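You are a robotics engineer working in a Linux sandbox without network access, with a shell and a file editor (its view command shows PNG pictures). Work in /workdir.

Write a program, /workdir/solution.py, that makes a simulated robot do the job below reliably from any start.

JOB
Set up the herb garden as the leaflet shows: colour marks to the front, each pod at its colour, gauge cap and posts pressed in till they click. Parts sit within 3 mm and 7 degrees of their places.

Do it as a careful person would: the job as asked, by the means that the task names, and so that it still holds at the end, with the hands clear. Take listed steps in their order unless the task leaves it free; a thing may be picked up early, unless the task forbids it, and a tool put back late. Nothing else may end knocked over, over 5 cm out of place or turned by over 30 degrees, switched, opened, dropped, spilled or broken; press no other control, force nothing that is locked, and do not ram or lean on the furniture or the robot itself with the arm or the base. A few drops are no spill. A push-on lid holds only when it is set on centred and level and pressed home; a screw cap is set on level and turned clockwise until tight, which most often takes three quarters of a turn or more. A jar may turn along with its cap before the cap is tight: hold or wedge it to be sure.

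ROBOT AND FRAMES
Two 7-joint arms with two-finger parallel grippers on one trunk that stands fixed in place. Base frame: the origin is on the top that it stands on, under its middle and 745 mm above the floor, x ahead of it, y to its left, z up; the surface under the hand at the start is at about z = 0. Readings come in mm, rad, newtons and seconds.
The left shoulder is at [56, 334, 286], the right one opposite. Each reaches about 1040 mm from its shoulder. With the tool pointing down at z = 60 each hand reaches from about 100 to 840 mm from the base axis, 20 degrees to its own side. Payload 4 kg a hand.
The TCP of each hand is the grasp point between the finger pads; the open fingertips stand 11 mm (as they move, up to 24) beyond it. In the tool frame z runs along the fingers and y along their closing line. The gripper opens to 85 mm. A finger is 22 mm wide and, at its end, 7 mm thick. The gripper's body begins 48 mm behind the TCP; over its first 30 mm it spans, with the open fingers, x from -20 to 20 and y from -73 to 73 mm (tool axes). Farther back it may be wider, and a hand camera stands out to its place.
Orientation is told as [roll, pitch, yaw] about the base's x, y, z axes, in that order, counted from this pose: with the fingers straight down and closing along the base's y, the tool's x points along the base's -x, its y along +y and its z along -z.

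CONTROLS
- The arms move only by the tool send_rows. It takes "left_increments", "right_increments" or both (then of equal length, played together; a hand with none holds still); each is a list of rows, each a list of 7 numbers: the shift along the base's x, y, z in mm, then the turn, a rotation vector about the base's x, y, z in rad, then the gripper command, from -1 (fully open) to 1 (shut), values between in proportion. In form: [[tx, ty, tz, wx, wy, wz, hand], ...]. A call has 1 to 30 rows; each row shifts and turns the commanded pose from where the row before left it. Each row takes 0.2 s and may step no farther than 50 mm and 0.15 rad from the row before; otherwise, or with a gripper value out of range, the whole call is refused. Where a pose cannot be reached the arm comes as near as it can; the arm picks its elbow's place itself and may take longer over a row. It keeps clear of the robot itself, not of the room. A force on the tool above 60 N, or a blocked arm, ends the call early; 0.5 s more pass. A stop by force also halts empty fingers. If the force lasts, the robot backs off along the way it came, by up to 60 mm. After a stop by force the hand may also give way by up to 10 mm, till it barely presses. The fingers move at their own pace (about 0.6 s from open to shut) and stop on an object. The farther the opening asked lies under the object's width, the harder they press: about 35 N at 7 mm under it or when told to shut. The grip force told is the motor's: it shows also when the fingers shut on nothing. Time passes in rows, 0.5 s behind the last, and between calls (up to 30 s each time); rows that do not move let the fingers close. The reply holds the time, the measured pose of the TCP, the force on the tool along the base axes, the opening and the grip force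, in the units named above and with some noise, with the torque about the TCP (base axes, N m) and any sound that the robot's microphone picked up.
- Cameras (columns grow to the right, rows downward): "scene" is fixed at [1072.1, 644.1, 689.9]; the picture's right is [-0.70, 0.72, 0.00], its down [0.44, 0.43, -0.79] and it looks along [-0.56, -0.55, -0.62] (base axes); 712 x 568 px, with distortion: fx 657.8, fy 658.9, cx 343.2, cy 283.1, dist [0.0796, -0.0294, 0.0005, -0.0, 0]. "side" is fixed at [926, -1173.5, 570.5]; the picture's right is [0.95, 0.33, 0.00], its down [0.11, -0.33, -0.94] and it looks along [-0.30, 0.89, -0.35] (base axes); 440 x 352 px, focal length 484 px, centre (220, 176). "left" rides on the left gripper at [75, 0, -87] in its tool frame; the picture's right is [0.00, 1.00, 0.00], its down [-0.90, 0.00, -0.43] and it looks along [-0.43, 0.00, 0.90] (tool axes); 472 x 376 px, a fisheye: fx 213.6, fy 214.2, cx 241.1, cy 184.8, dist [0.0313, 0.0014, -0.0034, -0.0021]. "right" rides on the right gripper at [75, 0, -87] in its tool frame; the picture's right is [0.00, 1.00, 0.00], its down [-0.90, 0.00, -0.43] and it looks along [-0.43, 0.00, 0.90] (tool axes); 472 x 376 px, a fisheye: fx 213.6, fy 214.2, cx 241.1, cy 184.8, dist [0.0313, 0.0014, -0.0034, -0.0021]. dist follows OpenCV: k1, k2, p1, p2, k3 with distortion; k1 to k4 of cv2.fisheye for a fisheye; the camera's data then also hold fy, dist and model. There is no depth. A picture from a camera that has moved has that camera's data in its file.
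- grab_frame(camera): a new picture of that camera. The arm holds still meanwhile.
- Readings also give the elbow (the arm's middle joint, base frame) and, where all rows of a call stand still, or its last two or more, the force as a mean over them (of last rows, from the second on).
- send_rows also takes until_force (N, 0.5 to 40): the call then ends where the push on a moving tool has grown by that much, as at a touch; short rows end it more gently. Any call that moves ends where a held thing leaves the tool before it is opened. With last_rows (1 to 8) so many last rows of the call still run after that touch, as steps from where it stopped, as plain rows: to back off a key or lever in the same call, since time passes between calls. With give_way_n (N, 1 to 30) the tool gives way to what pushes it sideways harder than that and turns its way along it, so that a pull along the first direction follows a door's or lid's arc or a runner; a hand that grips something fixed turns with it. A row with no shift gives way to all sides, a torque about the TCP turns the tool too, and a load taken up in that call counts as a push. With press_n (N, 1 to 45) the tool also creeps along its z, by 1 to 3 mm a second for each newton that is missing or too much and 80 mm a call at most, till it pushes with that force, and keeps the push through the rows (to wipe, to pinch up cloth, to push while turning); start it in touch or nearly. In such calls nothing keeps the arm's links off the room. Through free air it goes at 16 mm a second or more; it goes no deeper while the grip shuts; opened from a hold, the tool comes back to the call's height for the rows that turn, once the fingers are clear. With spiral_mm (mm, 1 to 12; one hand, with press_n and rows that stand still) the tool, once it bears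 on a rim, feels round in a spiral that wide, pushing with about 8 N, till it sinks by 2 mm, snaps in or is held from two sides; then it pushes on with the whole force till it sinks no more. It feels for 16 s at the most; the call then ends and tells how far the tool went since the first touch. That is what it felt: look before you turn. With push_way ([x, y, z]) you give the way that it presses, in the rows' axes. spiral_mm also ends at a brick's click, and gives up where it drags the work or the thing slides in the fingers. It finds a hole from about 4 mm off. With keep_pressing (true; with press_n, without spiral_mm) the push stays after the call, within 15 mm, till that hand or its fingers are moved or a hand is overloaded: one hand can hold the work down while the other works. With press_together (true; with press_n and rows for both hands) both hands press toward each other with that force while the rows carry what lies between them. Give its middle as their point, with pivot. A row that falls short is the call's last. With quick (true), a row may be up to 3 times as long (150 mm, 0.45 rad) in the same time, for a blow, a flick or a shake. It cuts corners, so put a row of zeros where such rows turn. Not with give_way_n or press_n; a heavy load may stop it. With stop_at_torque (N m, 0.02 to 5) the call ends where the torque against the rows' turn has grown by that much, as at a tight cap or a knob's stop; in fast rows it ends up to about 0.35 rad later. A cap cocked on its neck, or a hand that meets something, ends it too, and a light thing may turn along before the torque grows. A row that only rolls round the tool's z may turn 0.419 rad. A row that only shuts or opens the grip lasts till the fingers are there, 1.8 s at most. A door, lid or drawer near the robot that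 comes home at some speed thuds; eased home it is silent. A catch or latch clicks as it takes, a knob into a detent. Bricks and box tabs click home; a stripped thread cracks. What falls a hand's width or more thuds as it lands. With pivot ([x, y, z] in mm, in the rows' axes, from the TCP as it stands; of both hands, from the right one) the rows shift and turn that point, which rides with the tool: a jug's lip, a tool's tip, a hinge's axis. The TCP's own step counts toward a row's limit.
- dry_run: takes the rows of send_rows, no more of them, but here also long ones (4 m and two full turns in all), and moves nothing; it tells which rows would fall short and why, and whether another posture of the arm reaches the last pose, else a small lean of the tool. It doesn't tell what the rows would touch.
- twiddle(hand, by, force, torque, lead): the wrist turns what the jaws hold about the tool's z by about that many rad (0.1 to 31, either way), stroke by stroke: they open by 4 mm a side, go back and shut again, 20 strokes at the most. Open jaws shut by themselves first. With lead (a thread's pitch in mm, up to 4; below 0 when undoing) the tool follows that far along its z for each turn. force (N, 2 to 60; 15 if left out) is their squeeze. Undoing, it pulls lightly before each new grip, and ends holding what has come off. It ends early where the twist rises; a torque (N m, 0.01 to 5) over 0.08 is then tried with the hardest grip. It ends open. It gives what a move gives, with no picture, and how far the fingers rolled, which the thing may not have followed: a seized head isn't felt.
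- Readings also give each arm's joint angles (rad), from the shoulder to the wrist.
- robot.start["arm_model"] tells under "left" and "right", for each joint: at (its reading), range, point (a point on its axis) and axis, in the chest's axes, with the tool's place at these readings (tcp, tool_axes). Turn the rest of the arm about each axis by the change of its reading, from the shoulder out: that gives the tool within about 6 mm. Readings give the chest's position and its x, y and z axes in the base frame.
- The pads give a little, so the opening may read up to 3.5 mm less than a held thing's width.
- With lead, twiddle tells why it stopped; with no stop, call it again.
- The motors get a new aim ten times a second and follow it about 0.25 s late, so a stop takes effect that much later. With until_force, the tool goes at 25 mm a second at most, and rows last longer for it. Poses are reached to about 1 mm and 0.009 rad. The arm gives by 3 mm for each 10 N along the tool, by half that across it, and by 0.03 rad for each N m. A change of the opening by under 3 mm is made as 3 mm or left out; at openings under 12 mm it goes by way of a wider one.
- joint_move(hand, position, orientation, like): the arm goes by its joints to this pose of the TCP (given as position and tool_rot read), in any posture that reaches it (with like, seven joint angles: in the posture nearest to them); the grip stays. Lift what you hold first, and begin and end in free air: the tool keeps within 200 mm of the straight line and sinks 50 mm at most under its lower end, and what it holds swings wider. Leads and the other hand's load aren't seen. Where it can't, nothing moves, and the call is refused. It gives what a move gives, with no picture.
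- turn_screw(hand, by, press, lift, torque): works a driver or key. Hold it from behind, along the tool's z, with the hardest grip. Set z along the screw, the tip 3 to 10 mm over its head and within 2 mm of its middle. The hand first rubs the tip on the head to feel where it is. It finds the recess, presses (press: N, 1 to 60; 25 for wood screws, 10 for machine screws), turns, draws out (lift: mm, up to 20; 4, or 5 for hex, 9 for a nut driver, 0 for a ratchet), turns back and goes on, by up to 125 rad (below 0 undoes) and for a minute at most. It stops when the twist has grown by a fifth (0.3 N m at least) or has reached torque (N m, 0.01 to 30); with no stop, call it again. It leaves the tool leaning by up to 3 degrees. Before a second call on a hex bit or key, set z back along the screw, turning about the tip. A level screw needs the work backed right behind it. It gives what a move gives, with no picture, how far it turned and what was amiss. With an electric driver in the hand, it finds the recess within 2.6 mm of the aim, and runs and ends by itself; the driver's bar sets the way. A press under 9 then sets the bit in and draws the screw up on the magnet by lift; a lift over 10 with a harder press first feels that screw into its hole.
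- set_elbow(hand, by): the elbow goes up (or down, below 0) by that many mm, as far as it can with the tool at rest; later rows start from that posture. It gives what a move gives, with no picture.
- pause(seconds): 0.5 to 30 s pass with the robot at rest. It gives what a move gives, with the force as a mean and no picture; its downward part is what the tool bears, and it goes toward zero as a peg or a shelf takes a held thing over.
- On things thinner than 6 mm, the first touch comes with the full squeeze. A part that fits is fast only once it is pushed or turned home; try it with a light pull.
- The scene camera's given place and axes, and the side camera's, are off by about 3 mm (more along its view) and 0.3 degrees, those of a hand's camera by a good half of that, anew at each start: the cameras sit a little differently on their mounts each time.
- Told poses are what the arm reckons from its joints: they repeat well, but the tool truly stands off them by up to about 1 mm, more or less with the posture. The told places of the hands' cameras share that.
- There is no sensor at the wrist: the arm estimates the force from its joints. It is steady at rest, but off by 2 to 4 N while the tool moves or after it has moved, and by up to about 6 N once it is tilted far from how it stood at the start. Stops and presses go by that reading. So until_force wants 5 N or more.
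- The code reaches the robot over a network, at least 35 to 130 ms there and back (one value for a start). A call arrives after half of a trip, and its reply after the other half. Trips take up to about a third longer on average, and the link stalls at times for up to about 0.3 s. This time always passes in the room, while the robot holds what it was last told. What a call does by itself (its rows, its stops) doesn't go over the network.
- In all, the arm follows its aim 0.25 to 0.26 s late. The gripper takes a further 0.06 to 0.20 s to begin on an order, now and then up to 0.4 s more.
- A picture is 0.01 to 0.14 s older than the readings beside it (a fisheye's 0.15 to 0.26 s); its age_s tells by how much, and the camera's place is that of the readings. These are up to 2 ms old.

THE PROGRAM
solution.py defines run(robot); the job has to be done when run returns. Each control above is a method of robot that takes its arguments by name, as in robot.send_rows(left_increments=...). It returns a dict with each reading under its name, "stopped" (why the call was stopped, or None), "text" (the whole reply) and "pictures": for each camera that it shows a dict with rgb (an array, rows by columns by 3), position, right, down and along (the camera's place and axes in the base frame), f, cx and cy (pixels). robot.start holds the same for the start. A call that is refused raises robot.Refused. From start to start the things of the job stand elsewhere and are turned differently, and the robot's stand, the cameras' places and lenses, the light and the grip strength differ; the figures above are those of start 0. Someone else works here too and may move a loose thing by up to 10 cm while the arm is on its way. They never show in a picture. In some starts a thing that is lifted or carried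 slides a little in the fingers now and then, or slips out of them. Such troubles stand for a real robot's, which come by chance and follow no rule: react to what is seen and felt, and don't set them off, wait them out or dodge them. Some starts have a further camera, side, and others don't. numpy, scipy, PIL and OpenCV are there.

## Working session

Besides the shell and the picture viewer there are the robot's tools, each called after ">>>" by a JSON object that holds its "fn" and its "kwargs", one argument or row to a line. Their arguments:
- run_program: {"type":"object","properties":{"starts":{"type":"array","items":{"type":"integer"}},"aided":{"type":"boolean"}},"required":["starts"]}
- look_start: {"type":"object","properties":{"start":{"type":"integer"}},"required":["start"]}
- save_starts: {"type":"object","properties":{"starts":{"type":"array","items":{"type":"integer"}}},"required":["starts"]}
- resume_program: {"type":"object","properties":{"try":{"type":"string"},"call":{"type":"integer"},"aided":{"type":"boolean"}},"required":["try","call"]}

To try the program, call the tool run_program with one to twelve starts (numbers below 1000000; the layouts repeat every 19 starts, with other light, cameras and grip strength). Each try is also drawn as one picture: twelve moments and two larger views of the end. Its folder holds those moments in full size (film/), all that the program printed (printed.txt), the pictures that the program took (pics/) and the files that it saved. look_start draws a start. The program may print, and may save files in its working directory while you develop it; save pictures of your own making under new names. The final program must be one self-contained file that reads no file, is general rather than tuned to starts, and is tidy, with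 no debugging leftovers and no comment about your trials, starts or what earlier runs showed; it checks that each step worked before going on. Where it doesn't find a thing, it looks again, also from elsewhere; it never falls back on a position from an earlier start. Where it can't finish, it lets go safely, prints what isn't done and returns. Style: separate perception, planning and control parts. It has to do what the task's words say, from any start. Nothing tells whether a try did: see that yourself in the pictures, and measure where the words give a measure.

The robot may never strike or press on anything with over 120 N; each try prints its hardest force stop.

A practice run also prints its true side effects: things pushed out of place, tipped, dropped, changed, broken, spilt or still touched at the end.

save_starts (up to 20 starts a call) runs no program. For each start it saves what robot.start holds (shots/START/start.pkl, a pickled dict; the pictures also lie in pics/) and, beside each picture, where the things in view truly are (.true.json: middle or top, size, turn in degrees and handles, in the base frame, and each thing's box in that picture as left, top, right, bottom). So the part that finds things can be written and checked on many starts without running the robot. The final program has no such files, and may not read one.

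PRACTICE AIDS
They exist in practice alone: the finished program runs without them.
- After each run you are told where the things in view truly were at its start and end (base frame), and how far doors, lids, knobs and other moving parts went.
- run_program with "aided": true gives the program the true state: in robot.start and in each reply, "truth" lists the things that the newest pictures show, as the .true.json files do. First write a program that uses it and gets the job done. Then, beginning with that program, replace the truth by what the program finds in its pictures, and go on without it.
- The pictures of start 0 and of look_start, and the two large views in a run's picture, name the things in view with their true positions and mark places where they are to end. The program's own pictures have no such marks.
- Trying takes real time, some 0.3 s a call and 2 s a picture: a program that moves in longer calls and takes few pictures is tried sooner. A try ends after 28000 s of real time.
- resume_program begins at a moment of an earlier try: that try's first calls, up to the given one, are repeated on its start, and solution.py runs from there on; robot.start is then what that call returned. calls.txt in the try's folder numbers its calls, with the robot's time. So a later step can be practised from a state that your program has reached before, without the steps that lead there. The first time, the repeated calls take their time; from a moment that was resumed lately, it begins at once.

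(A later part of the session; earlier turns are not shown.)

View /workdir/tmp/leaf.png

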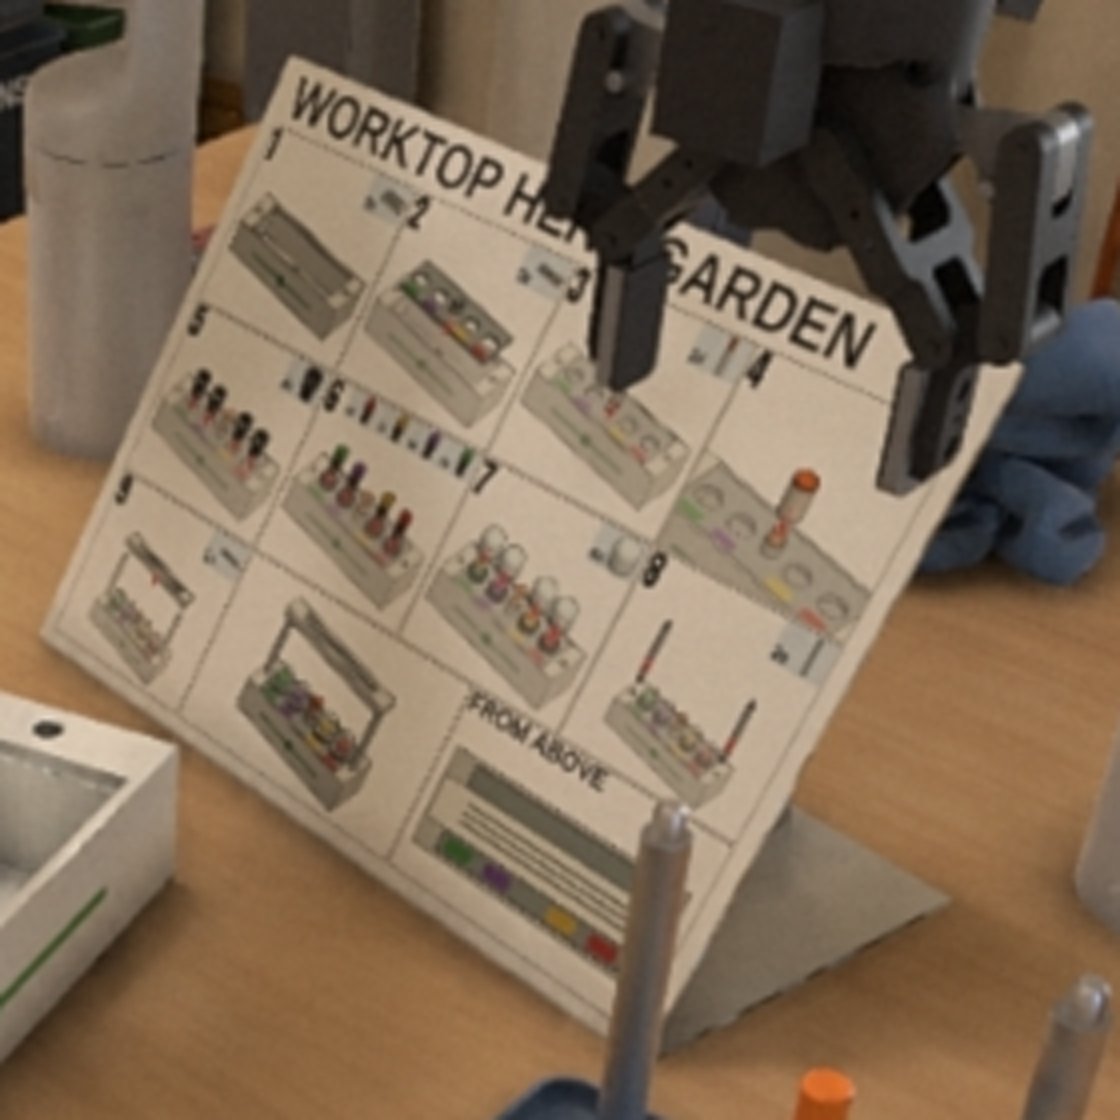

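View /workdir/tmp/m0.png

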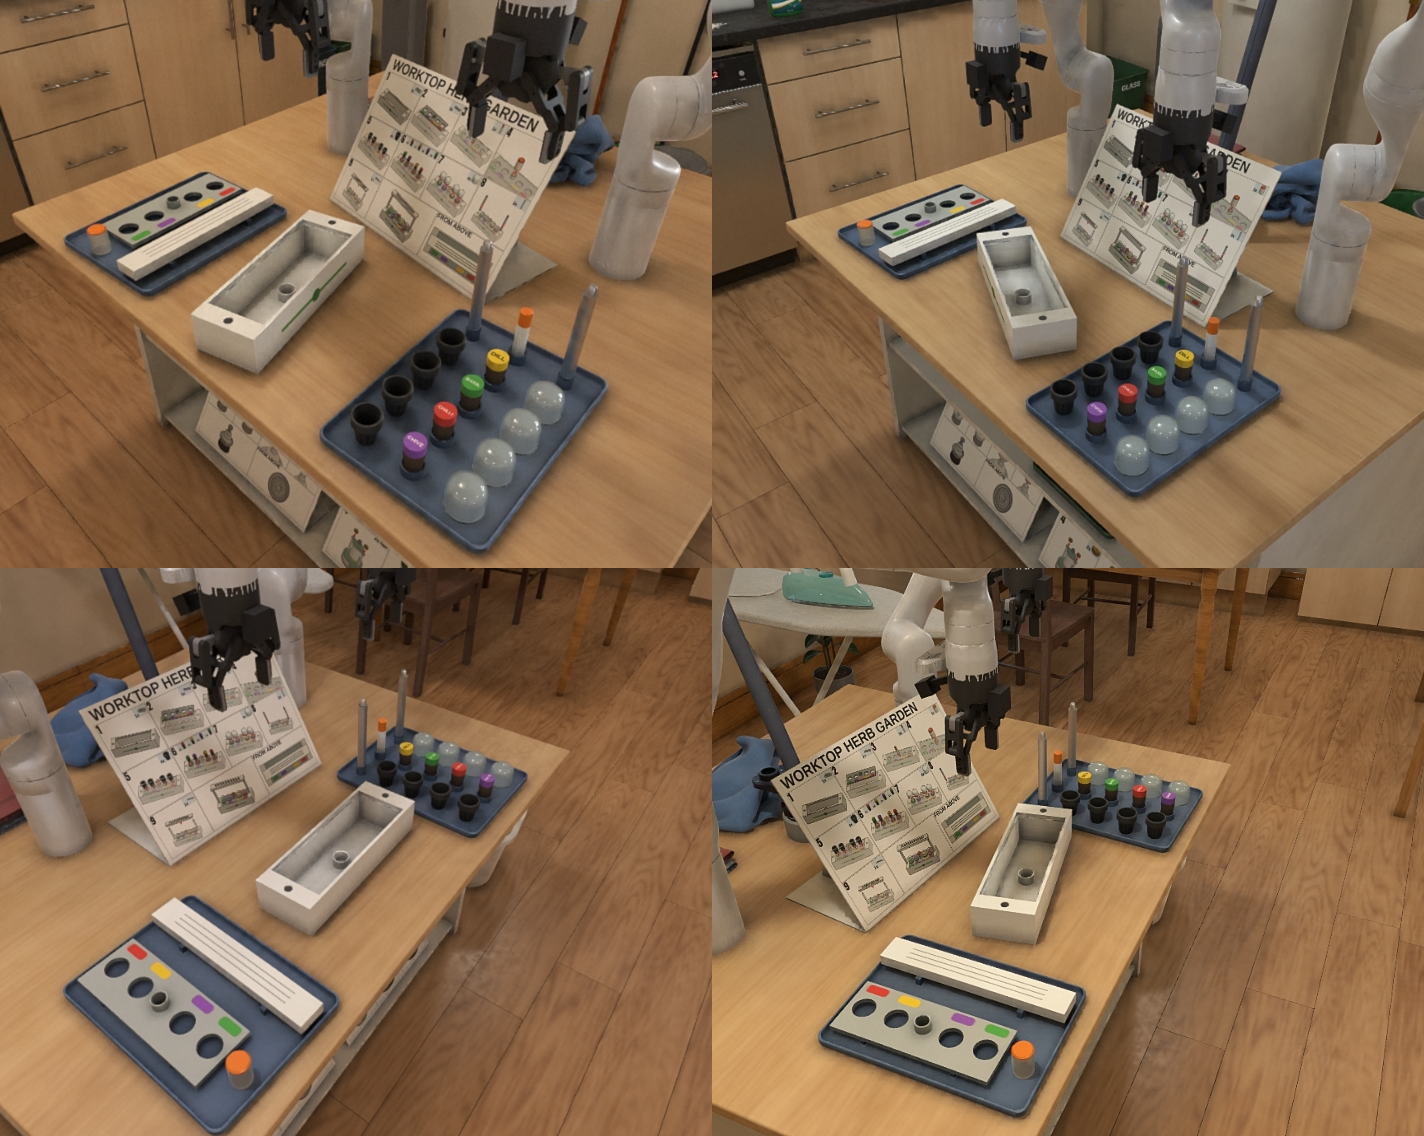

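View /workdir/tmp/m1.png

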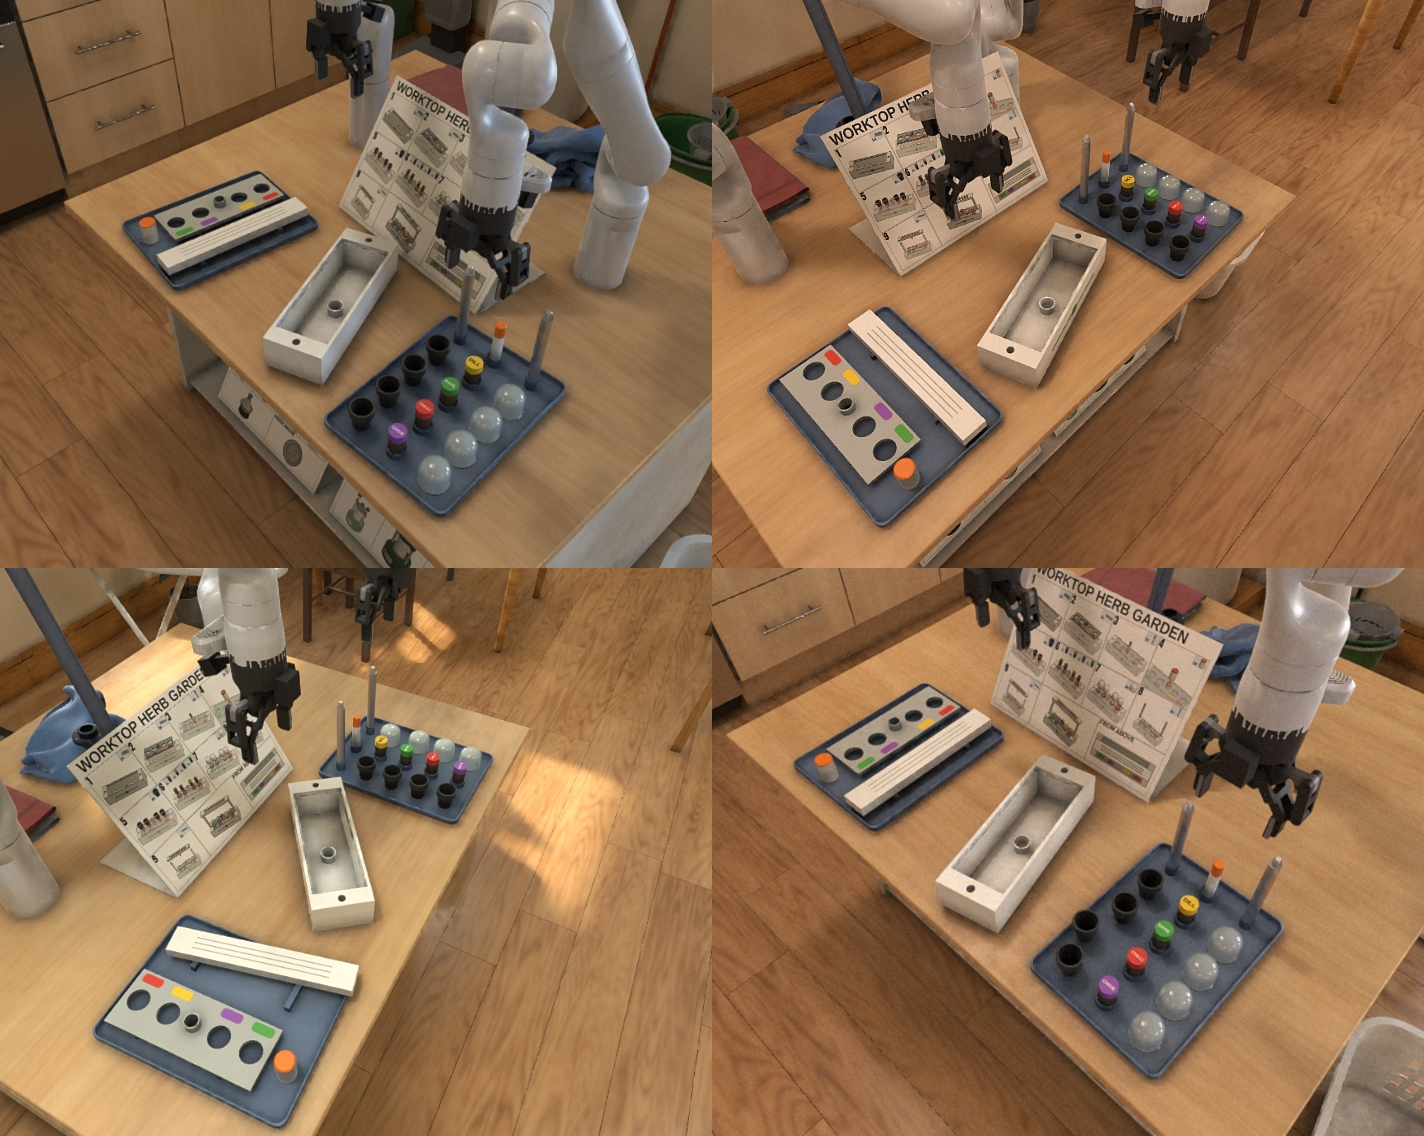

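View /workdir/tmp/m2.png

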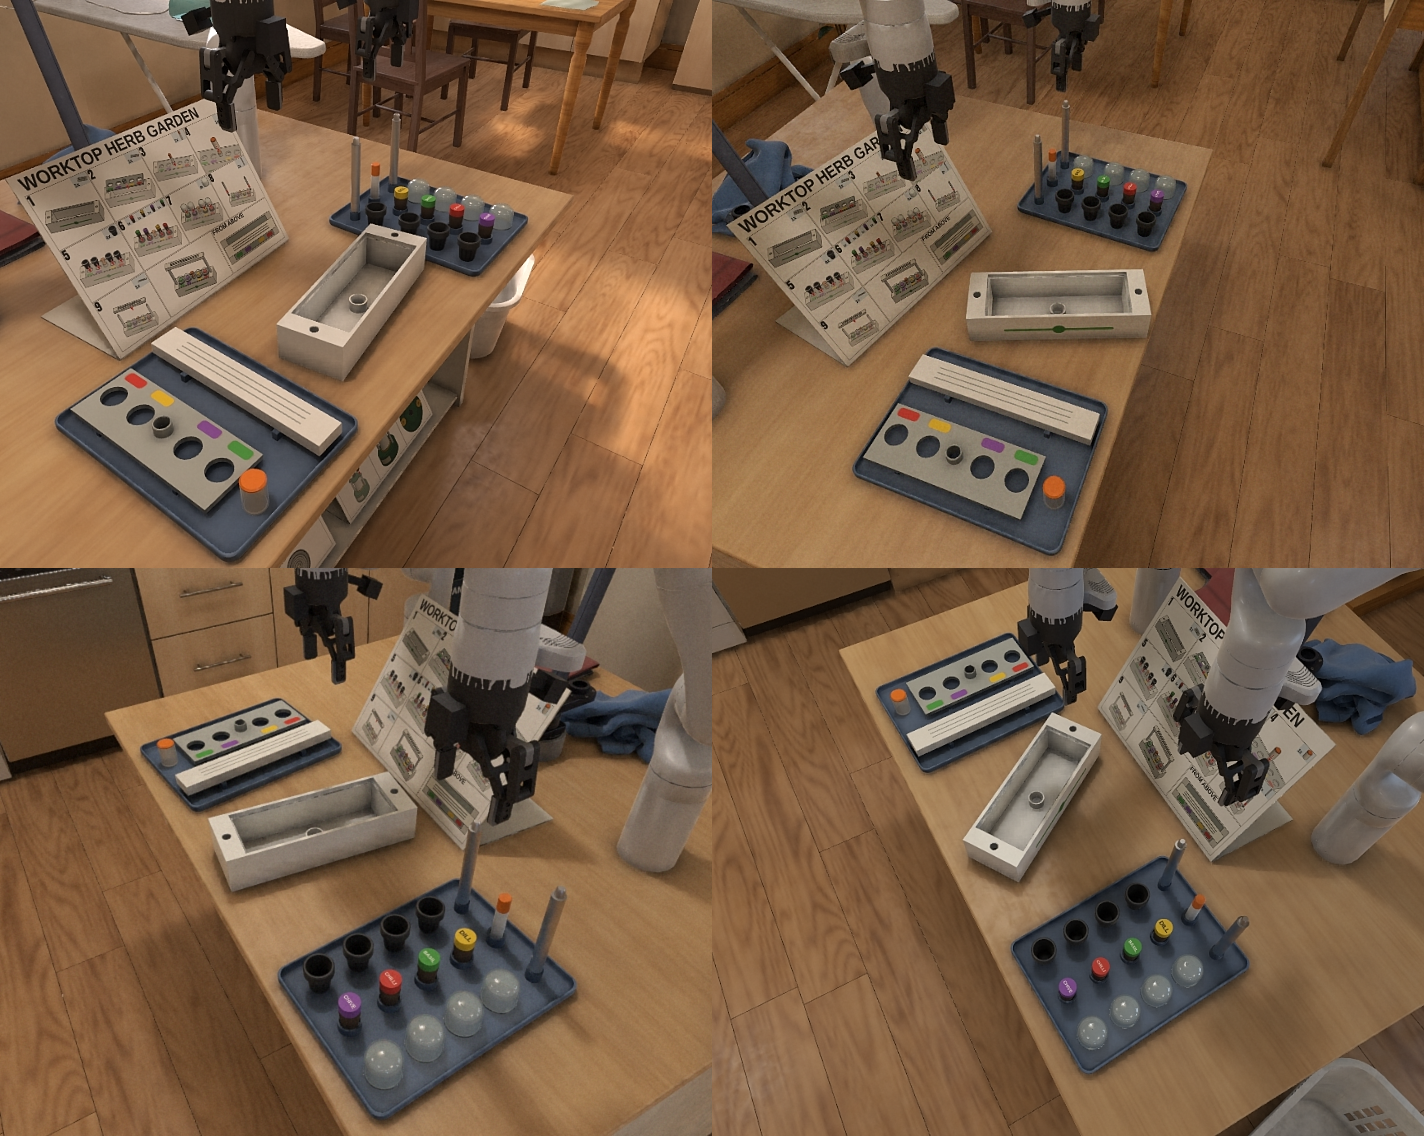

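View /workdir/tmp/m3.png

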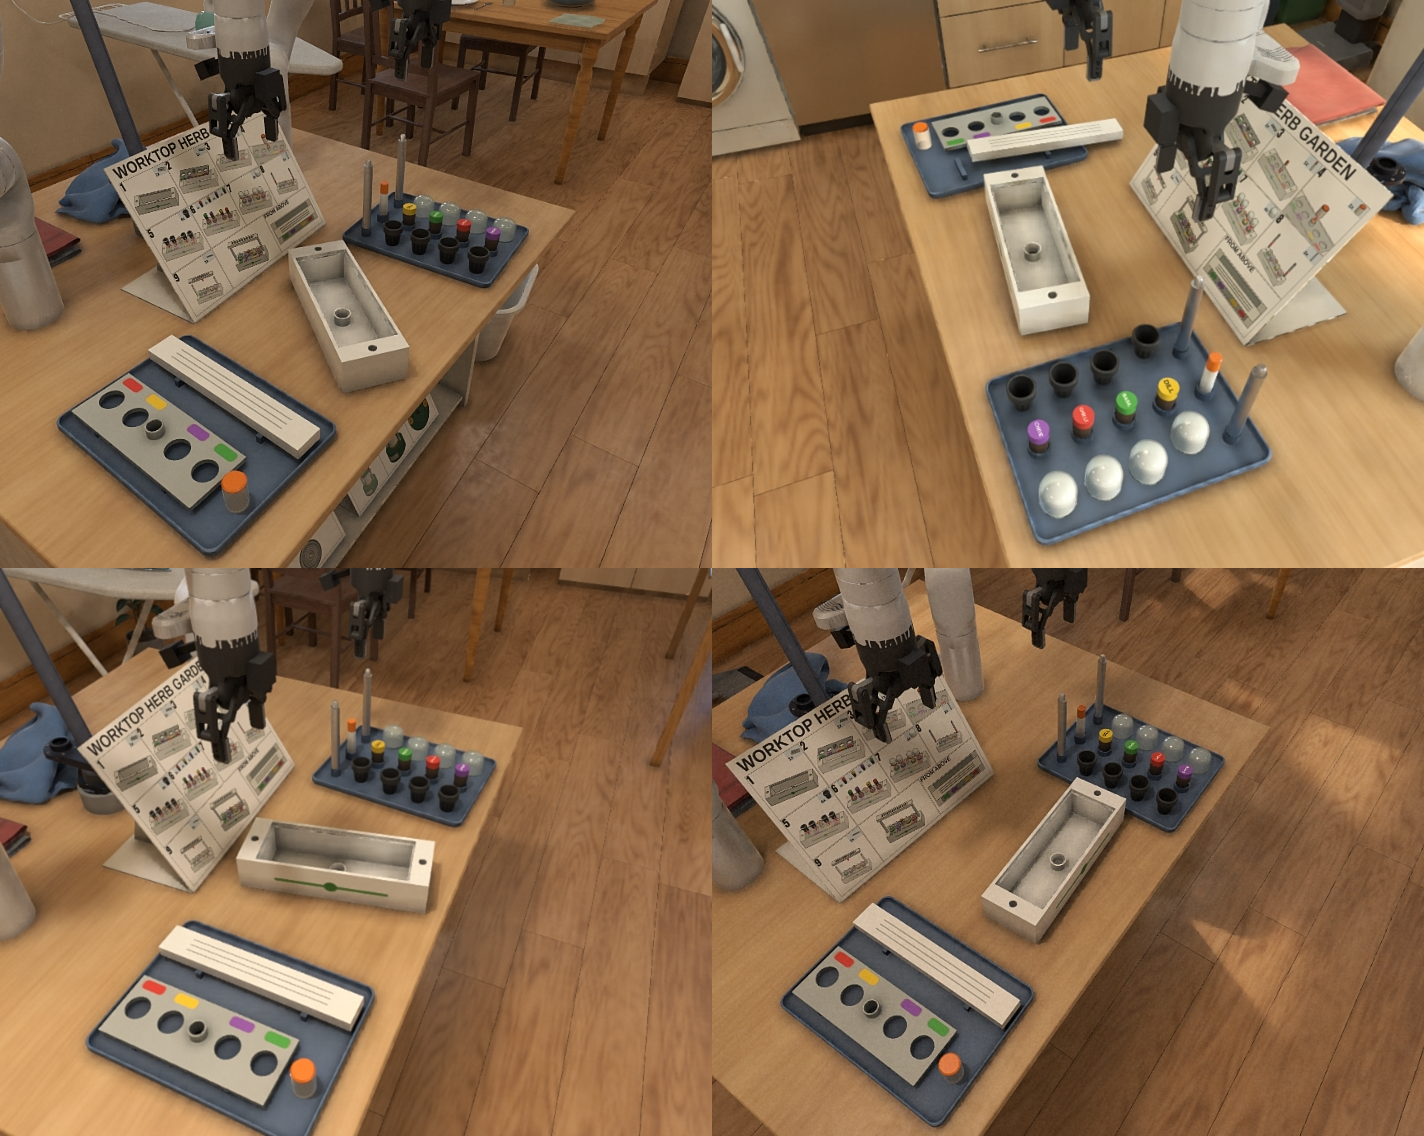

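View /workdir/tmp/m4.png

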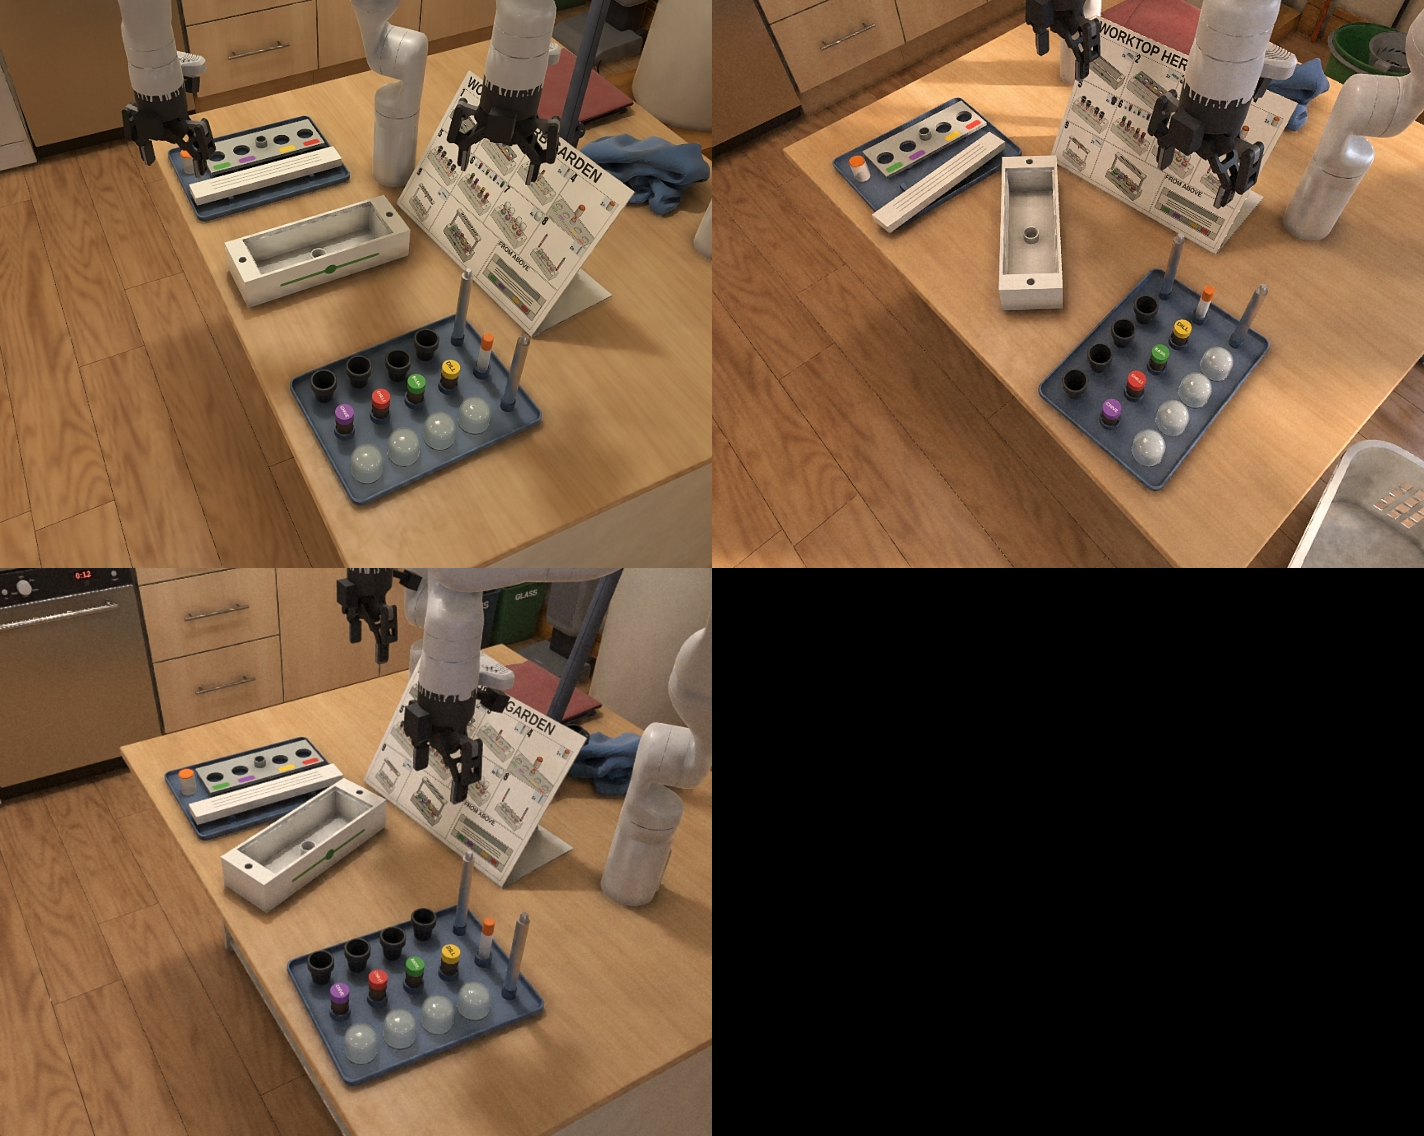

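>>> {"fn": "look_start", "kwargs": {
  "start": 13
}}

```text
time_s: 0.0
left_position: [432.6, 155.3, 339.2]
left_tool_rot: [0.002, 0.001, 0.0]
left_wrist_force: [0.0, 0.0, 0.0]
left_moment: [0.0, 0.0, 0.0]
left_opening: 85.2
left_grip_force: 0.1
left_joint angles: [-0.065, 0.314, -0.696, 1.457, 0.202, 1.445, 2.508]
left_elbow: [184.8, 345.0, 687.2]
right_position: [427.6, -169.2, 329.1]
right_tool_rot: [0.002, -0.001, -0.002]
right_wrist_force: [0.0, 0.0, 0.0]
right_moment: [0.0, 0.0, 0.0]
right_opening: 85.2
right_grip_force: 0.0
right_joint angles: [-0.178, 0.311, -0.801, 1.515, 0.223, 1.408, 2.505]
right_elbow: [180.8, -358.9, 687.9]
chest position: [-0.2, -0.0, 285.8]
chest axes: [[1.0, 0.0, 0.0], [0.0, 1.0, 0.0], [0.0, 0.0, 1.0]]
pictures: runs/002_start13/pics/000_scene.png, runs/002_start13/pics/000_right.png, runs/002_start13/pics/000_left.png, runs/002_start13/pics/000_side.png
```

```bash
cd /workdir; python3 -c "
import json
for i in range(19):
    d={}
    for c in ['scene','left','right','side']:
        try: t=json.load(open(f'shots/{i}/pics/000_{c}.true.json'))
        except: continue
        for o in t['things']: d[(o['name'],tuple(o['centre']))]=o
    print('---',i, sorted(set(k[0] for k in d))if i<1 else '')
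    print('  B',[(k[1][:2],d[k]['yaw']) for k in sorted(d) if 'pod b' in k[0]])
    print('  D',[k[1][:2] for k in sorted(d) if 'dome' in k[0]], [ (k[0],d[k]['tilt']) for k in d if d[k]['tilt']])
"; ls; ls pics
```

```text
--- 0 ['basil pod', 'chilli pod', 'chive pod', 'dill pod', 'grow lamp', 'herb garden tank', 'level float', 'planting deck', 'pod basket', 'pod dome']
  B [((460.0, 267.0), 93.0), ((524.0, 271.0), 93.0), ((588.0, 275.0), 93.0), ((651.0, 279.0), 93.0)]
  D [(451.0, 417.0), (515.0, 421.0), (579.0, 425.0), (643.0, 428.0)] []
--- 1 
  B [((400.0, 225.0), 91.0), ((464.0, 226.0), 91.0), ((528.0, 227.0), 91.0), ((592.0, 228.0), 91.0)]
  D [(397.0, 375.0), (461.0, 376.0), (525.0, 377.0), (589.0, 378.0)] []
--- 2 
  B [((458.0, 177.0), 89.0), ((522.0, 177.0), 89.0), ((586.0, 176.0), 89.0), ((650.0, 175.0), 89.0)]
  D [(460.0, 327.0), (524.0, 326.0), (588.0, 326.0), (652.0, 325.0)] []
--- 3 
  B [((465.0, 272.0), 88.0), ((529.0, 271.0), 88.0), ((598.0, 259.0), 89.0), ((657.0, 267.0), 88.0)]
  D [(470.0, 422.0), (534.0, 421.0), (598.0, 419.0), (661.0, 417.0)] []
--- 4 
  B [((462.0, 279.0), 94.0), ((526.0, 283.0), 94.0), ((590.0, 288.0), 94.0), ((654.0, 293.0), 94.0)]
  D [(451.0, 428.0), (515.0, 433.0), (579.0, 438.0), (643.0, 442.0)] []
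--- 5 
  B [((457.0, 275.0), 92.0), ((521.0, 278.0), 92.0), ((585.0, 280.0), 92.0), ((649.0, 283.0), 92.0)]
  D [(450.0, 425.0), (514.0, 428.0), (578.0, 430.0), (642.0, 433.0)] []
--- 6 
  B [((453.0, 270.0), 90.0), ((517.0, 270.0), 90.0), ((581.0, 270.0), 90.0), ((645.0, 270.0), 90.0)]
  D [(446.0, 411.0), (517.0, 420.0), (581.0, 420.0), (645.0, 420.0)] []
--- 7 
  B [((448.0, 372.0), 89.0), ((512.0, 371.0), 89.0), ((580.0, 348.0), -98.0), ((640.0, 369.0), 89.0)]
  D [(451.0, 522.0), (515.0, 521.0), (579.0, 520.0), (643.0, 519.0)] []
--- 8 
  B [((439.0, 312.0), -109.0), ((516.0, 313.0), 89.0), ((580.0, 312.0), 89.0), ((644.0, 311.0), 89.0)]
  D [(454.0, 464.0), (518.0, 463.0), (582.0, 462.0), (646.0, 461.0)] []
--- 9 
  B [((454.0, 363.0), 87.0), ((518.0, 359.0), 87.0), ((582.0, 356.0), 87.0), ((646.0, 353.0), 87.0)]
  D [(448.0, 509.0), (526.0, 509.0), (590.0, 506.0), (654.0, 503.0)] []
--- 10 
  B [((471.0, 282.0), 93.0), ((535.0, 286.0), 93.0), ((599.0, 289.0), 93.0), ((663.0, 293.0), 93.0)]
  D [(463.0, 432.0), (527.0, 435.0), (590.0, 439.0), (654.0, 443.0)] []
--- 11 
  B [((461.0, 256.0), 93.0), ((525.0, 260.0), 93.0), ((589.0, 263.0), 93.0), ((653.0, 267.0), 93.0)]
  D [(452.0, 406.0), (516.0, 410.0), (580.0, 413.0), (644.0, 417.0)] []
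--- 12 
  B [((459.0, 252.0), 94.0), ((523.0, 256.0), 94.0), ((587.0, 261.0), 94.0), ((650.0, 265.0), 94.0)]
  D [(449.0, 402.0), (513.0, 406.0), (577.0, 410.0), (640.0, 414.0)] []
--- 13 
  B [((439.0, 148.0), 11.0), ((517.0, 170.0), 90.0), ((581.0, 170.0), 90.0), ((645.0, 170.0), 90.0)]
  D [(444.0, 301.0), (517.0, 320.0), (581.0, 320.0), (645.0, 320.0)] [('grow lamp', 2)]
--- 14 
  B [((452.0, 272.0), -179.0), ((523.0, 259.0), 86.0), ((587.0, 254.0), 86.0), ((651.0, 250.0), 86.0)]
  D [(466.0, 433.0), (533.0, 408.0), (597.0, 404.0), (661.0, 400.0)] []
--- 15 
  B [((459.0, 264.0), 91.0), ((523.0, 265.0), 91.0), ((587.0, 266.0), 91.0), ((651.0, 266.0), 91.0)]
  D [(458.0, 414.0), (522.0, 415.0), (586.0, 416.0), (650.0, 416.0)] []
--- 16 
  B [((519.0, -125.0), 47.0), ((578.0, -156.0), -64.0), ((613.0, -212.0), 47.0), ((660.0, -256.0), 47.0)]
  D [(622.0, -15.0), (668.0, -59.0), (715.0, -102.0), (762.0, -146.0)] []
--- 17 
  B [((465.0, 260.0), 96.0), ((529.0, 267.0), 96.0), ((592.0, 273.0), 96.0), ((656.0, 279.0), 96.0)]
  D [(451.0, 410.0), (514.0, 416.0), (578.0, 422.0), (642.0, 428.0)] []
--- 18 
  B [((451.0, 252.0), 93.0), ((519.0, 264.0), 85.0), ((583.0, 259.0), 85.0), ((647.0, 253.0), 85.0)]
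  D [(468.0, 419.0), (532.0, 413.0), (596.0, 408.0), (659.0, 403.0)] []
pics
runs
shots
start0
tmp
```

View /workdir/runs/002_start13/pics/000_scene.png

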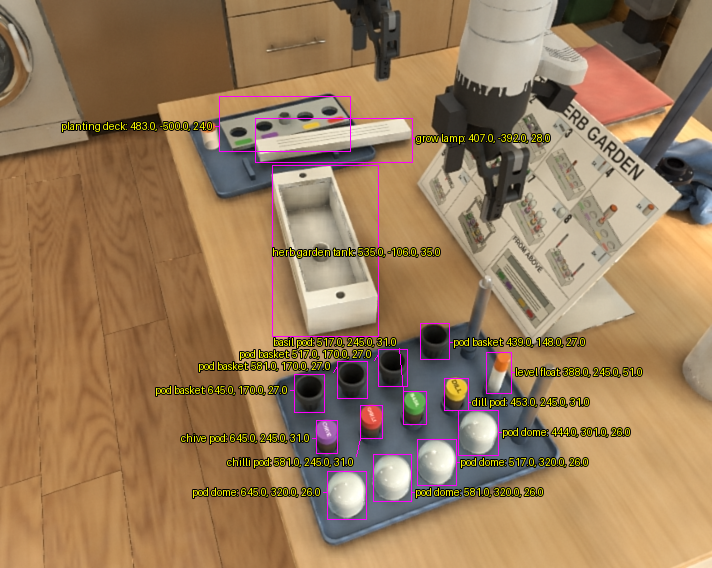

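View /workdir/shots/13/pics/000_right.png

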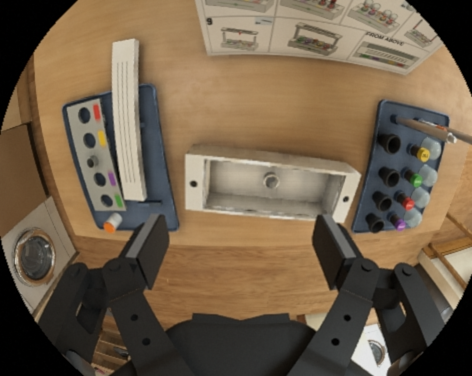

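```bash
mkdir -p /workdir/dev; cd /workdir; cat > dev/base.py <<'EOF'
import numpy as np, cv2, pickle, os, time
from scipy.spatial.transform import Rotation as Rot
R0 = np.diag([-1.0, 1.0, -1.0])
def rmat(rpy): return Rot.from_euler('xyz', rpy).as_matrix() @ R0
class Ex:
    def __init__(s, robot):
        s.r = robot; s.last = robot.start; s.n = 0
        s.grip = {h: -1.0 for h in ('left', 'right')}
        s.cmd = {h: (np.array(robot.start[h + '_position'], float), rmat(robot.start[h + '_tool_rot'])) for h in ('left', 'right')}
    def pose(s, h): return np.array(s.last[h + '_position'], float), rmat(s.last[h + '_tool_rot'])
    def rows(s, h, p, rpy, step=45, astep=0.14):
        p0, Rc = s.pose(h)
        R = rmat(rpy); d = np.array(p) - p0
        w = Rot.from_matrix(R @ Rc.T).as_rotvec()
        n = max(1, int(np.ceil(max(np.linalg.norm(d) / step, np.linalg.norm(w) / astep))))
        return [[*(d / n), *(w / n), s.grip[h]]] * n
    def send(s, h, rows, **kw):
        for i in range(0, len(rows), 30):
            s.last = s.r.send_rows(**{h + '_increments': [[float(x) for x in r] for r in rows[i:i + 30]]}, **kw)
            if s.last['stopped']: print('STOPPED', s.last['stopped']); break
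        return s.last
    def go(s, h, p, rpy, step=45, **kw):
        r = s.send(h, s.rows(h, p, rpy, step), **kw)
        print('go', h, np.round(p, 1), np.round(rpy, 2), '->', r[h + '_position'], r[h + '_tool_rot'], 'F', r[h + '_wrist_force'], 'open', r[h+'_opening'], r[h+'_grip_force'], 'j', r[h + '_joint angles'])
        return r
    def hand(s, h, g, n=1):
        s.grip[h] = g
        r = s.send(h, [[0, 0, 0, 0, 0, 0, g]] * n)
        print('hand', h, g, r[h + '_opening'], r[h + '_grip_force'])
        return r
    def snap(s, cam, tag):
        r = s.r.grab_frame(camera=cam)
        p = dict(r['pictures'][cam]); p['reply'] = {k: v for k, v in r.items() if k != 'pictures'}
        pickle.dump(p, open(f'snap_{s.n:03d}_{tag}.pkl', 'wb')); s.n += 1
        return p
def thing(st, name): return [t for t in st['truth'] if t['name'] == name] 
EOF
cat > dev/ex1.py <<'EOF'
def run(robot):
    e = Ex(robot)
    print(os.getcwd(), os.listdir('.'), os.path.exists('/workdir/dev'))
    print([a for a in dir(robot)])
    print(str(robot.start.get('truth'))[:600])
    t = time.time()
    r = e.go('right', [500, -363, 200], [0, 0, 0]); print(time.time() - t, r['text'], list(r['pictures']), type(r['pictures']), [k for k in r])
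    t = time.time(); e.snap('right', 'deck_hi'); print(time.time() - t)
    e.go('right', [520, -363, 110], [0, 0, -1.57]); e.snap('right', 'deck')
    e.go('right', [520, -330, 70], [0, 0, -1.57]); e.snap('right', 'deck')
    e.go('right', [600, -330, 90], [0, 0, -1.57]); e.snap('right', 'deck')
    e.go('right', [660, -363, 110], [0, 0, -1.57]); e.snap('right', 'cap')
    e.go('right', [530, -246, 130], [0, 0, -1.57]); e.snap('right', 'lamp')
    e.go('right', [532, -9, 200], [0, 0, -1.57]); e.snap('right', 'tank')
    e.go('right', [532, -9, 120], [0, 0, -1.31]); e.snap('right', 'tank')
    e.go('right', [640, 20, 110], [0, 0, -1.31]); e.snap('right', 'tank')
    e.go('right', [640, 20, 110], [0, 0, -2.88]); e.snap('right', 'tank')
    e.go('right', [532, -9, 120], [0, 0, -2.88]); e.snap('right', 'tank')
    e.go('right', [532, -9, 120], [0, 0, -4.45]); e.snap('right', 'tank')
    e.go('right', [532, -9, 300], [0, 0, -3.14]); e.snap('right', 'leaf')
    e.go('right', [400, -9, 230], [0, 0.5, -3.14]); e.snap('right', 'leaf')
    e.go('right', [400, -109, 230], [0, 0.5, -3.14]); e.snap('right', 'leaf')
    e.go('right', [400, 80, 230], [0, 0.5, -3.14]); e.snap('right', 'leaf')
    e.go('right', [532, -209, 300], [0, 0, -3.14])
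    e.go('left', [550, 340, 300], [0, 0, 0])
    e.go('left', [550, 340, 250], [0, 0, 1.57]); e.snap('left', 'tray')
    e.go('left', [550, 340, 200], [0, 0, 3.14]); e.snap('left', 'tray')
    e.go('left', [550, 340, 110], [0, 0, 3.14]); e.snap('left', 'tray')
    e.go('left', [651, 279, 80], [0, 0, 3.14]); e.snap('left', 'basket')
    e.go('left', [647, 353, 80], [0, 0, 3.14]); e.snap('left', 'pod')
    e.go('left', [643, 428, 80], [0, 0, 3.14]); e.snap('left', 'dome')
    e.go('left', [750, 353, 80], [0, 0, 3.14])
    e.go('left', [730, 353, 30], [0, 0.7, 3.14]); e.snap('left', 'sidev')
    e.go('left', [730, 290, 30], [0, 0.7, 3.14]); e.snap('left', 'sidev')
    e.go('left', [730, 420, 30], [0, 0.7, 3.14]); e.snap('left', 'sidev')
    e.go('left', [700, 350, 260], [0, 0, 3.14])
    e.go('left', [440, 340, 250], [0, 0, 3.14]); e.snap('left', 'posts')
    e.go('left', [440, 400, 240], [0, 0, 3.14]); e.snap('left', 'posts')
EOF
cat dev/base.py dev/ex1.py > solution.py
```

```text
(no output)
```

```bash
cd /workdir; sed -i 's/\[0, 0.5, -3.14\]/[0, -0.5, -3.14]/; s/\[0, 0.7, 3.14\]/[0, -0.7, 3.14]/' dev/ex1.py; cat dev/base.py dev/ex1.py > solution.py
```

```text
(no output)
```

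>>> {"fn": "run_program", "kwargs": {
  "starts": [0],
  "aided": true
}}

```text
start 0: the program ran to its end; ended at 59 s after 58 calls; force stops 0; side effects: none; picture: runs/003_start0/film.png
truly, at the start (base frame, mm): herb garden tank middle [532.0, -9.0, 35.0], turned -165.0 degrees; planting deck middle [510.0, -363.0, 24.0], turned -176.0 degrees; level float middle [391.0, 339.0, 51.0], turned 93.0 degrees; pod basket middle [651.0, 279.0, 27.0], turned 93.0 degrees; basil pod middle [519.0, 346.0, 31.0], turned 93.0 degrees; pod dome middle [643.0, 428.0, 26.0], turned 93.0 degrees; pod basket middle [588.0, 275.0, 27.0], turned 93.0 degrees; chive pod middle [647.0, 353.0, 31.0], turned 93.0 degrees; pod dome middle [579.0, 425.0, 26.0], turned 93.0 degrees; pod basket middle [524.0, 271.0, 27.0], turned 93.0 degrees; dill pod middle [455.0, 342.0, 31.0], turned 93.0 degrees; pod dome middle [515.0, 421.0, 26.0], turned 93.0 degrees; pod basket middle [460.0, 267.0, 27.0], turned 93.0 degrees; chilli pod middle [583.0, 350.0, 31.0], turned 93.0 degrees; pod dome middle [451.0, 417.0, 26.0], turned 93.0 degrees; grow lamp middle [529.0, -246.0, 28.0], turned -176.0 degrees
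truly, at the end (base frame, mm): herb garden tank middle [532.0, -9.0, 35.0], turned -165.0 degrees; planting deck middle [510.0, -363.0, 24.0], turned -176.0 degrees; level float middle [391.0, 339.0, 51.0], turned 93.0 degrees; pod basket middle [651.0, 279.0, 27.0], turned 93.0 degrees; basil pod middle [519.0, 346.0, 31.0], turned 93.0 degrees; pod dome middle [643.0, 428.0, 26.0], turned 93.0 degrees; pod basket middle [588.0, 275.0, 27.0], turned 93.0 degrees; chive pod middle [647.0, 353.0, 31.0], turned 93.0 degrees; pod dome middle [579.0, 425.0, 26.0], turned 93.0 degrees; pod basket middle [524.0, 271.0, 27.0], turned 93.0 degrees; dill pod middle [455.0, 342.0, 31.0], turned 93.0 degrees; pod dome middle [515.0, 421.0, 26.0], turned 93.0 degrees; pod basket middle [460.0, 267.0, 27.0], turned 93.0 degrees; chilli pod middle [583.0, 350.0, 31.0], turned 93.0 degrees; pod dome middle [451.0, 417.0, 26.0], turned 93.0 degrees; grow lamp middle [529.0, -246.0, 28.0], turned -176.0 degrees
.5, 0.1] open 85.2 0.1 j [0.48, 0.45, 0.389, 1.318, -0.178, 1.407, -0.094]
go left [550 340 300] [0 0 0] -> [550.1, 339.2, 300.1] [-0.002, 0.003, -0.002] F [-0.5, -0.7, -1.9] open 85.2 0.0 j [-0.62, 0.733, -1.243, 1.276, 0.682, 1.581, 2.63]
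go left [550 340 250] [0.   0.   1.57] -> [549.4, 341.3, 249.9] [0.004, 0.0, 1.578] F [0.5, 0.1, -0.3] open 85.2 0.0 j [-0.499, 0.611, -0.827, 1.4, 0.449, 1.328, 1.218]
go left [550 340 200] [0.   0.   3.14] -> [550.9, 340.3, 199.0] [-0.002, -0.009, 3.135] F [0.3, 0.4, -0.9] open 85.2 0.0 j [-0.276, 0.569, -0.408, 1.492, 0.239, 1.138, -0.171]
go left [550 340 110] [0.   0.   3.14] -> [550.3, 339.4, 110.5] [-0.002, 0.004, 3.14] F [0.0, -1.2, -1.5] open 85.2 0.0 j [-0.262, 0.677, -0.382, 1.628, 0.307, 0.892, -0.237]
go left [651 279  80] [0.   0.   3.14] -> [650.8, 278.7, 79.7] [0.002, 0.0, 3.142] F [-0.1, 0.3, -0.4] open 85.2 0.0 j [-0.082, 0.915, -0.339, 1.229, 0.309, 1.047, -0.286]
go left [647 353  80] [0.   0.   3.14] -> [646.9, 353.4, 79.9] [0.005, 0.003, 3.14] F [-0.2, -0.3, -1.6] open 85.2 0.0 j [-0.229, 0.906, -0.368, 1.258, 0.33, 1.033, -0.176]
go left [643 428  80] [0.   0.   3.14] -> [643.0, 427.9, 79.5] [-0.002, -0.002, 3.138] F [0.4, -1.4, 0.0] open 85.2 0.1 j [-0.346, 0.915, -0.361, 1.236, 0.332, 1.051, -0.049]
go left [750 353  80] [0.   0.   3.14] -> [750.9, 352.8, 80.4] [-0.007, -0.005, 3.138] F [0.0, -0.5, -0.6] open 85.2 0.0 j [-0.113, 1.18, -0.323, 0.613, 0.311, 1.384, -0.072]
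go left [730 353  30] [ 0.   -0.7   3.14] -> [744.5, 353.1, 69.2] [-0.005, -0.141, 3.14] F [0.9, -0.3, -0.9] open 85.2 0.1 j [-0.042, 1.415, -0.298, 0.091, 0.304, 1.78, 0.019]
go left [730 290  30] [ 0.   -0.7   3.14] -> [743.5, 351.6, 68.5] [0.0, -0.148, 3.138] F [0.6, 0.1, -1.5] open 85.2 0.0 j [-0.037, 1.438, -0.293, 0.042, 0.295, 1.812, 0.028]
go left [730 420  30] [ 0.   -0.7   3.14] -> [742.2, 352.9, 68.2] [-0.005, -0.154, 3.14] F [0.4, -0.5, -1.5] open 85.2 0.1 j [-0.035, 1.438, -0.279, 0.04, 0.288, 1.817, 0.028]
go left [700 350 260] [0.   0.   3.14] -> [699.9, 350.4, 260.5] [0.005, -0.002, 3.14] F [0.9, -1.1, -2.2] open 85.2 0.0 j [-0.122, 0.909, -0.309, 0.609, 0.237, 1.646, -0.052]
go left [440 340 250] [0.   0.   3.14] -> [440.2, 339.9, 249.1] [-0.002, 0.005, 3.14] F [0.8, -0.2, -1.4] open 85.2 0.0 j [-0.36, 0.258, -0.415, 1.78, 0.117, 1.121, -0.093]
go left [440 400 240] [0.   0.   3.14] -> [440.3, 400.8, 239.8] [0.002, 0.004, 3.14] F [1.4, -0.1, -1.3] open 85.2 0.1 j [-0.478, 0.281, -0.368, 1.778, 0.11, 1.1, 0.077]
```

```bash
cd /workdir; ls runs/003_start0 runs/003_start0/pics | head -80 | tr '\n' ' '; head -c 2500 runs/003_start0/printed.txt; head -5 runs/003_start0/calls.txt
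```

```text
runs/003_start0: calls.txt film film.png pics printed.txt snap_000_deck_hi.pkl snap_001_deck.pkl snap_002_deck.pkl snap_003_deck.pkl snap_004_cap.pkl snap_005_lamp.pkl snap_006_tank.pkl snap_007_tank.pkl snap_008_tank.pkl snap_009_tank.pkl snap_010_tank.pkl snap_011_tank.pkl snap_012_leaf.pkl snap_013_leaf.pkl snap_014_leaf.pkl snap_015_leaf.pkl snap_016_tray.pkl snap_017_tray.pkl snap_018_tray.pkl snap_019_basket.pkl snap_020_pod.pkl snap_021_dome.pkl snap_022_sidev.pkl snap_023_sidev.pkl snap_024_sidev.pkl snap_025_posts.pkl snap_026_posts.pkl solution.py  runs/003_start0/pics: 000_left.json 000_left.png 000_right.json 000_right.png 000_scene.json 000_scene.png 000_side.json 000_side.png 002_right.json 002_right.png 005_right.json 005_right.png 007_right.json 007_right.png 009_right.json 009_right.png 011_right.json 011_right.png 014_right.json 014_right.png 016_right.json 016_right.png 018_right.json 018_right.png 021_right.json 021_right.png 023_right.json 023_right.png 026_right.json 026_right.png 028_right.json 028_right.png 031_right.json 031_right.png 033_right.json 033_right.png 035_right.json 035_right.png 038_right.json 038_right.png 043_left.json 043_left.png 045_left.json 045_left.png /workdir/runs/003_start0 ['.link', 'solution.py', 'printed.txt', 'pics'] True
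['Refused', '__class__', '__copy__', '__deepcopy__', '__delattr__', '__dict__', '__dir__', '__doc__', '__eq__', '__firstlineno__', '__format__', '__ge__', '__getattr__', '__getattribute__', '__getstate__', '__gt__', '__hash__', '__init__', '__init_subclass__', '__le__', '__lt__', '__module__', '__ne__', '__new__', '__reduce__', '__reduce_ex__', '__repr__', '__setattr__', '__sizeof__', '__static_attributes__', '__str__', '__subclasshook__', '__weakref__', '_answer', '_n', 'start']
[{'name': 'herb garden tank', 'centre': [532.0, -9.0, 35.0], 'size': [330.0, 112.0, 70.0], 'yaw': -165.0, 'tilt': 0, 'foot_top_z': [0.0, 70.0]}, {'name': 'planting deck', 'centre': [510.0, -363.0, 24.0], 'size': [263.0, 99.0, 24.0], 'yaw': -176.0, 'tilt': 0, 'foot_top_z': [12.0, 36.0]}, {'name': 'level float', 'centre': [391.0, 339.0, 51.0], 'size': [18.0, 18.0, 94.0], 'yaw': 93.0, 'tilt': 0, 'foot_top_z': [4.0, 98.0]}, {'name': 'pod basket', 'centre': [651.0, 279.0, 27.0], 'size': [43.0, 43.0, 45.0], 'yaw': 93.0, 'tilt': 0, 'foot_top_z': [4.0, 49.0]}, {'name': 'basil pod', 'centre': [519.0, 3
go right [ 500 -363  200] [0 0 0] -> [500.9, -362.3, 200.2] [0.002, -0.002, -0.002] F [0.5, 0.4, -0.4] open 85.2 0.0 j [-0.321, 0.449, -0.351, 1.677, 0.171, 1.045, 3.056]
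1.5790274143218994 time_s: 2.9
left_position: [451.2, 302.7, 365.7]
left_tool_rot: [0.0, -0.002, 0.0]
left_wrist_force: [0.2, -0.1, 0.0]
left_moment: [0.01, 0.05, 0.0]
left_opening: 85.2
left_grip_force: 0.0
left_joint angles: [-0.796, 0.508, -1.424, 1.433, 0.503, 1.62, 2.562]
left_elbow: [191.0, 480.0, 657.0]
right_position: [500.9, -362.3, 200.2]
right_tool_rot: [0.002, -0.002, -0.002]
right_wrist_force: [0.5, 0.4, -0.4]
right_moment: [-0.33, -0.02, 0.14]
right_opening: 85.2
right_grip_force: 0.0
right_joint angles: [-0.321, 0.449, -0.351, 1.677, 0.171, 1.045, 3.056]
right_elbow: [229.0, -392.0, 665.9]
right joints allow a turn about the tool's z of: [6.283, -0.873]
chest position: [0.1, -0.0, 286.0]
chest axes: [[1.0, 0.0, 0.0], [0.0, 1.0, 0.0], [0.0, 0.0, 1.0]] [] <class 'dict'> ['stopped', 'text', 'time_s', 'left_position', 'left_tool_rot', 'left_wrist_force', 'left_moment', 'left_opening', 'left_grip_force', 'left_joint angles', 'left_elbow', 'right_position', 'right_tool_rot', 'right_wrist_force', 'right_moment', 'right_opening', 'right_grip_force', 'right_joint angles', 'right_elbow', "right joints allow a turn about the tool's z of", 'che1 2.9 s send_rows
2 3.0 s grab_frame
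3 6.9 s send_rows
4 7.0 s grab_frame
5 8.0 s send_rows
```

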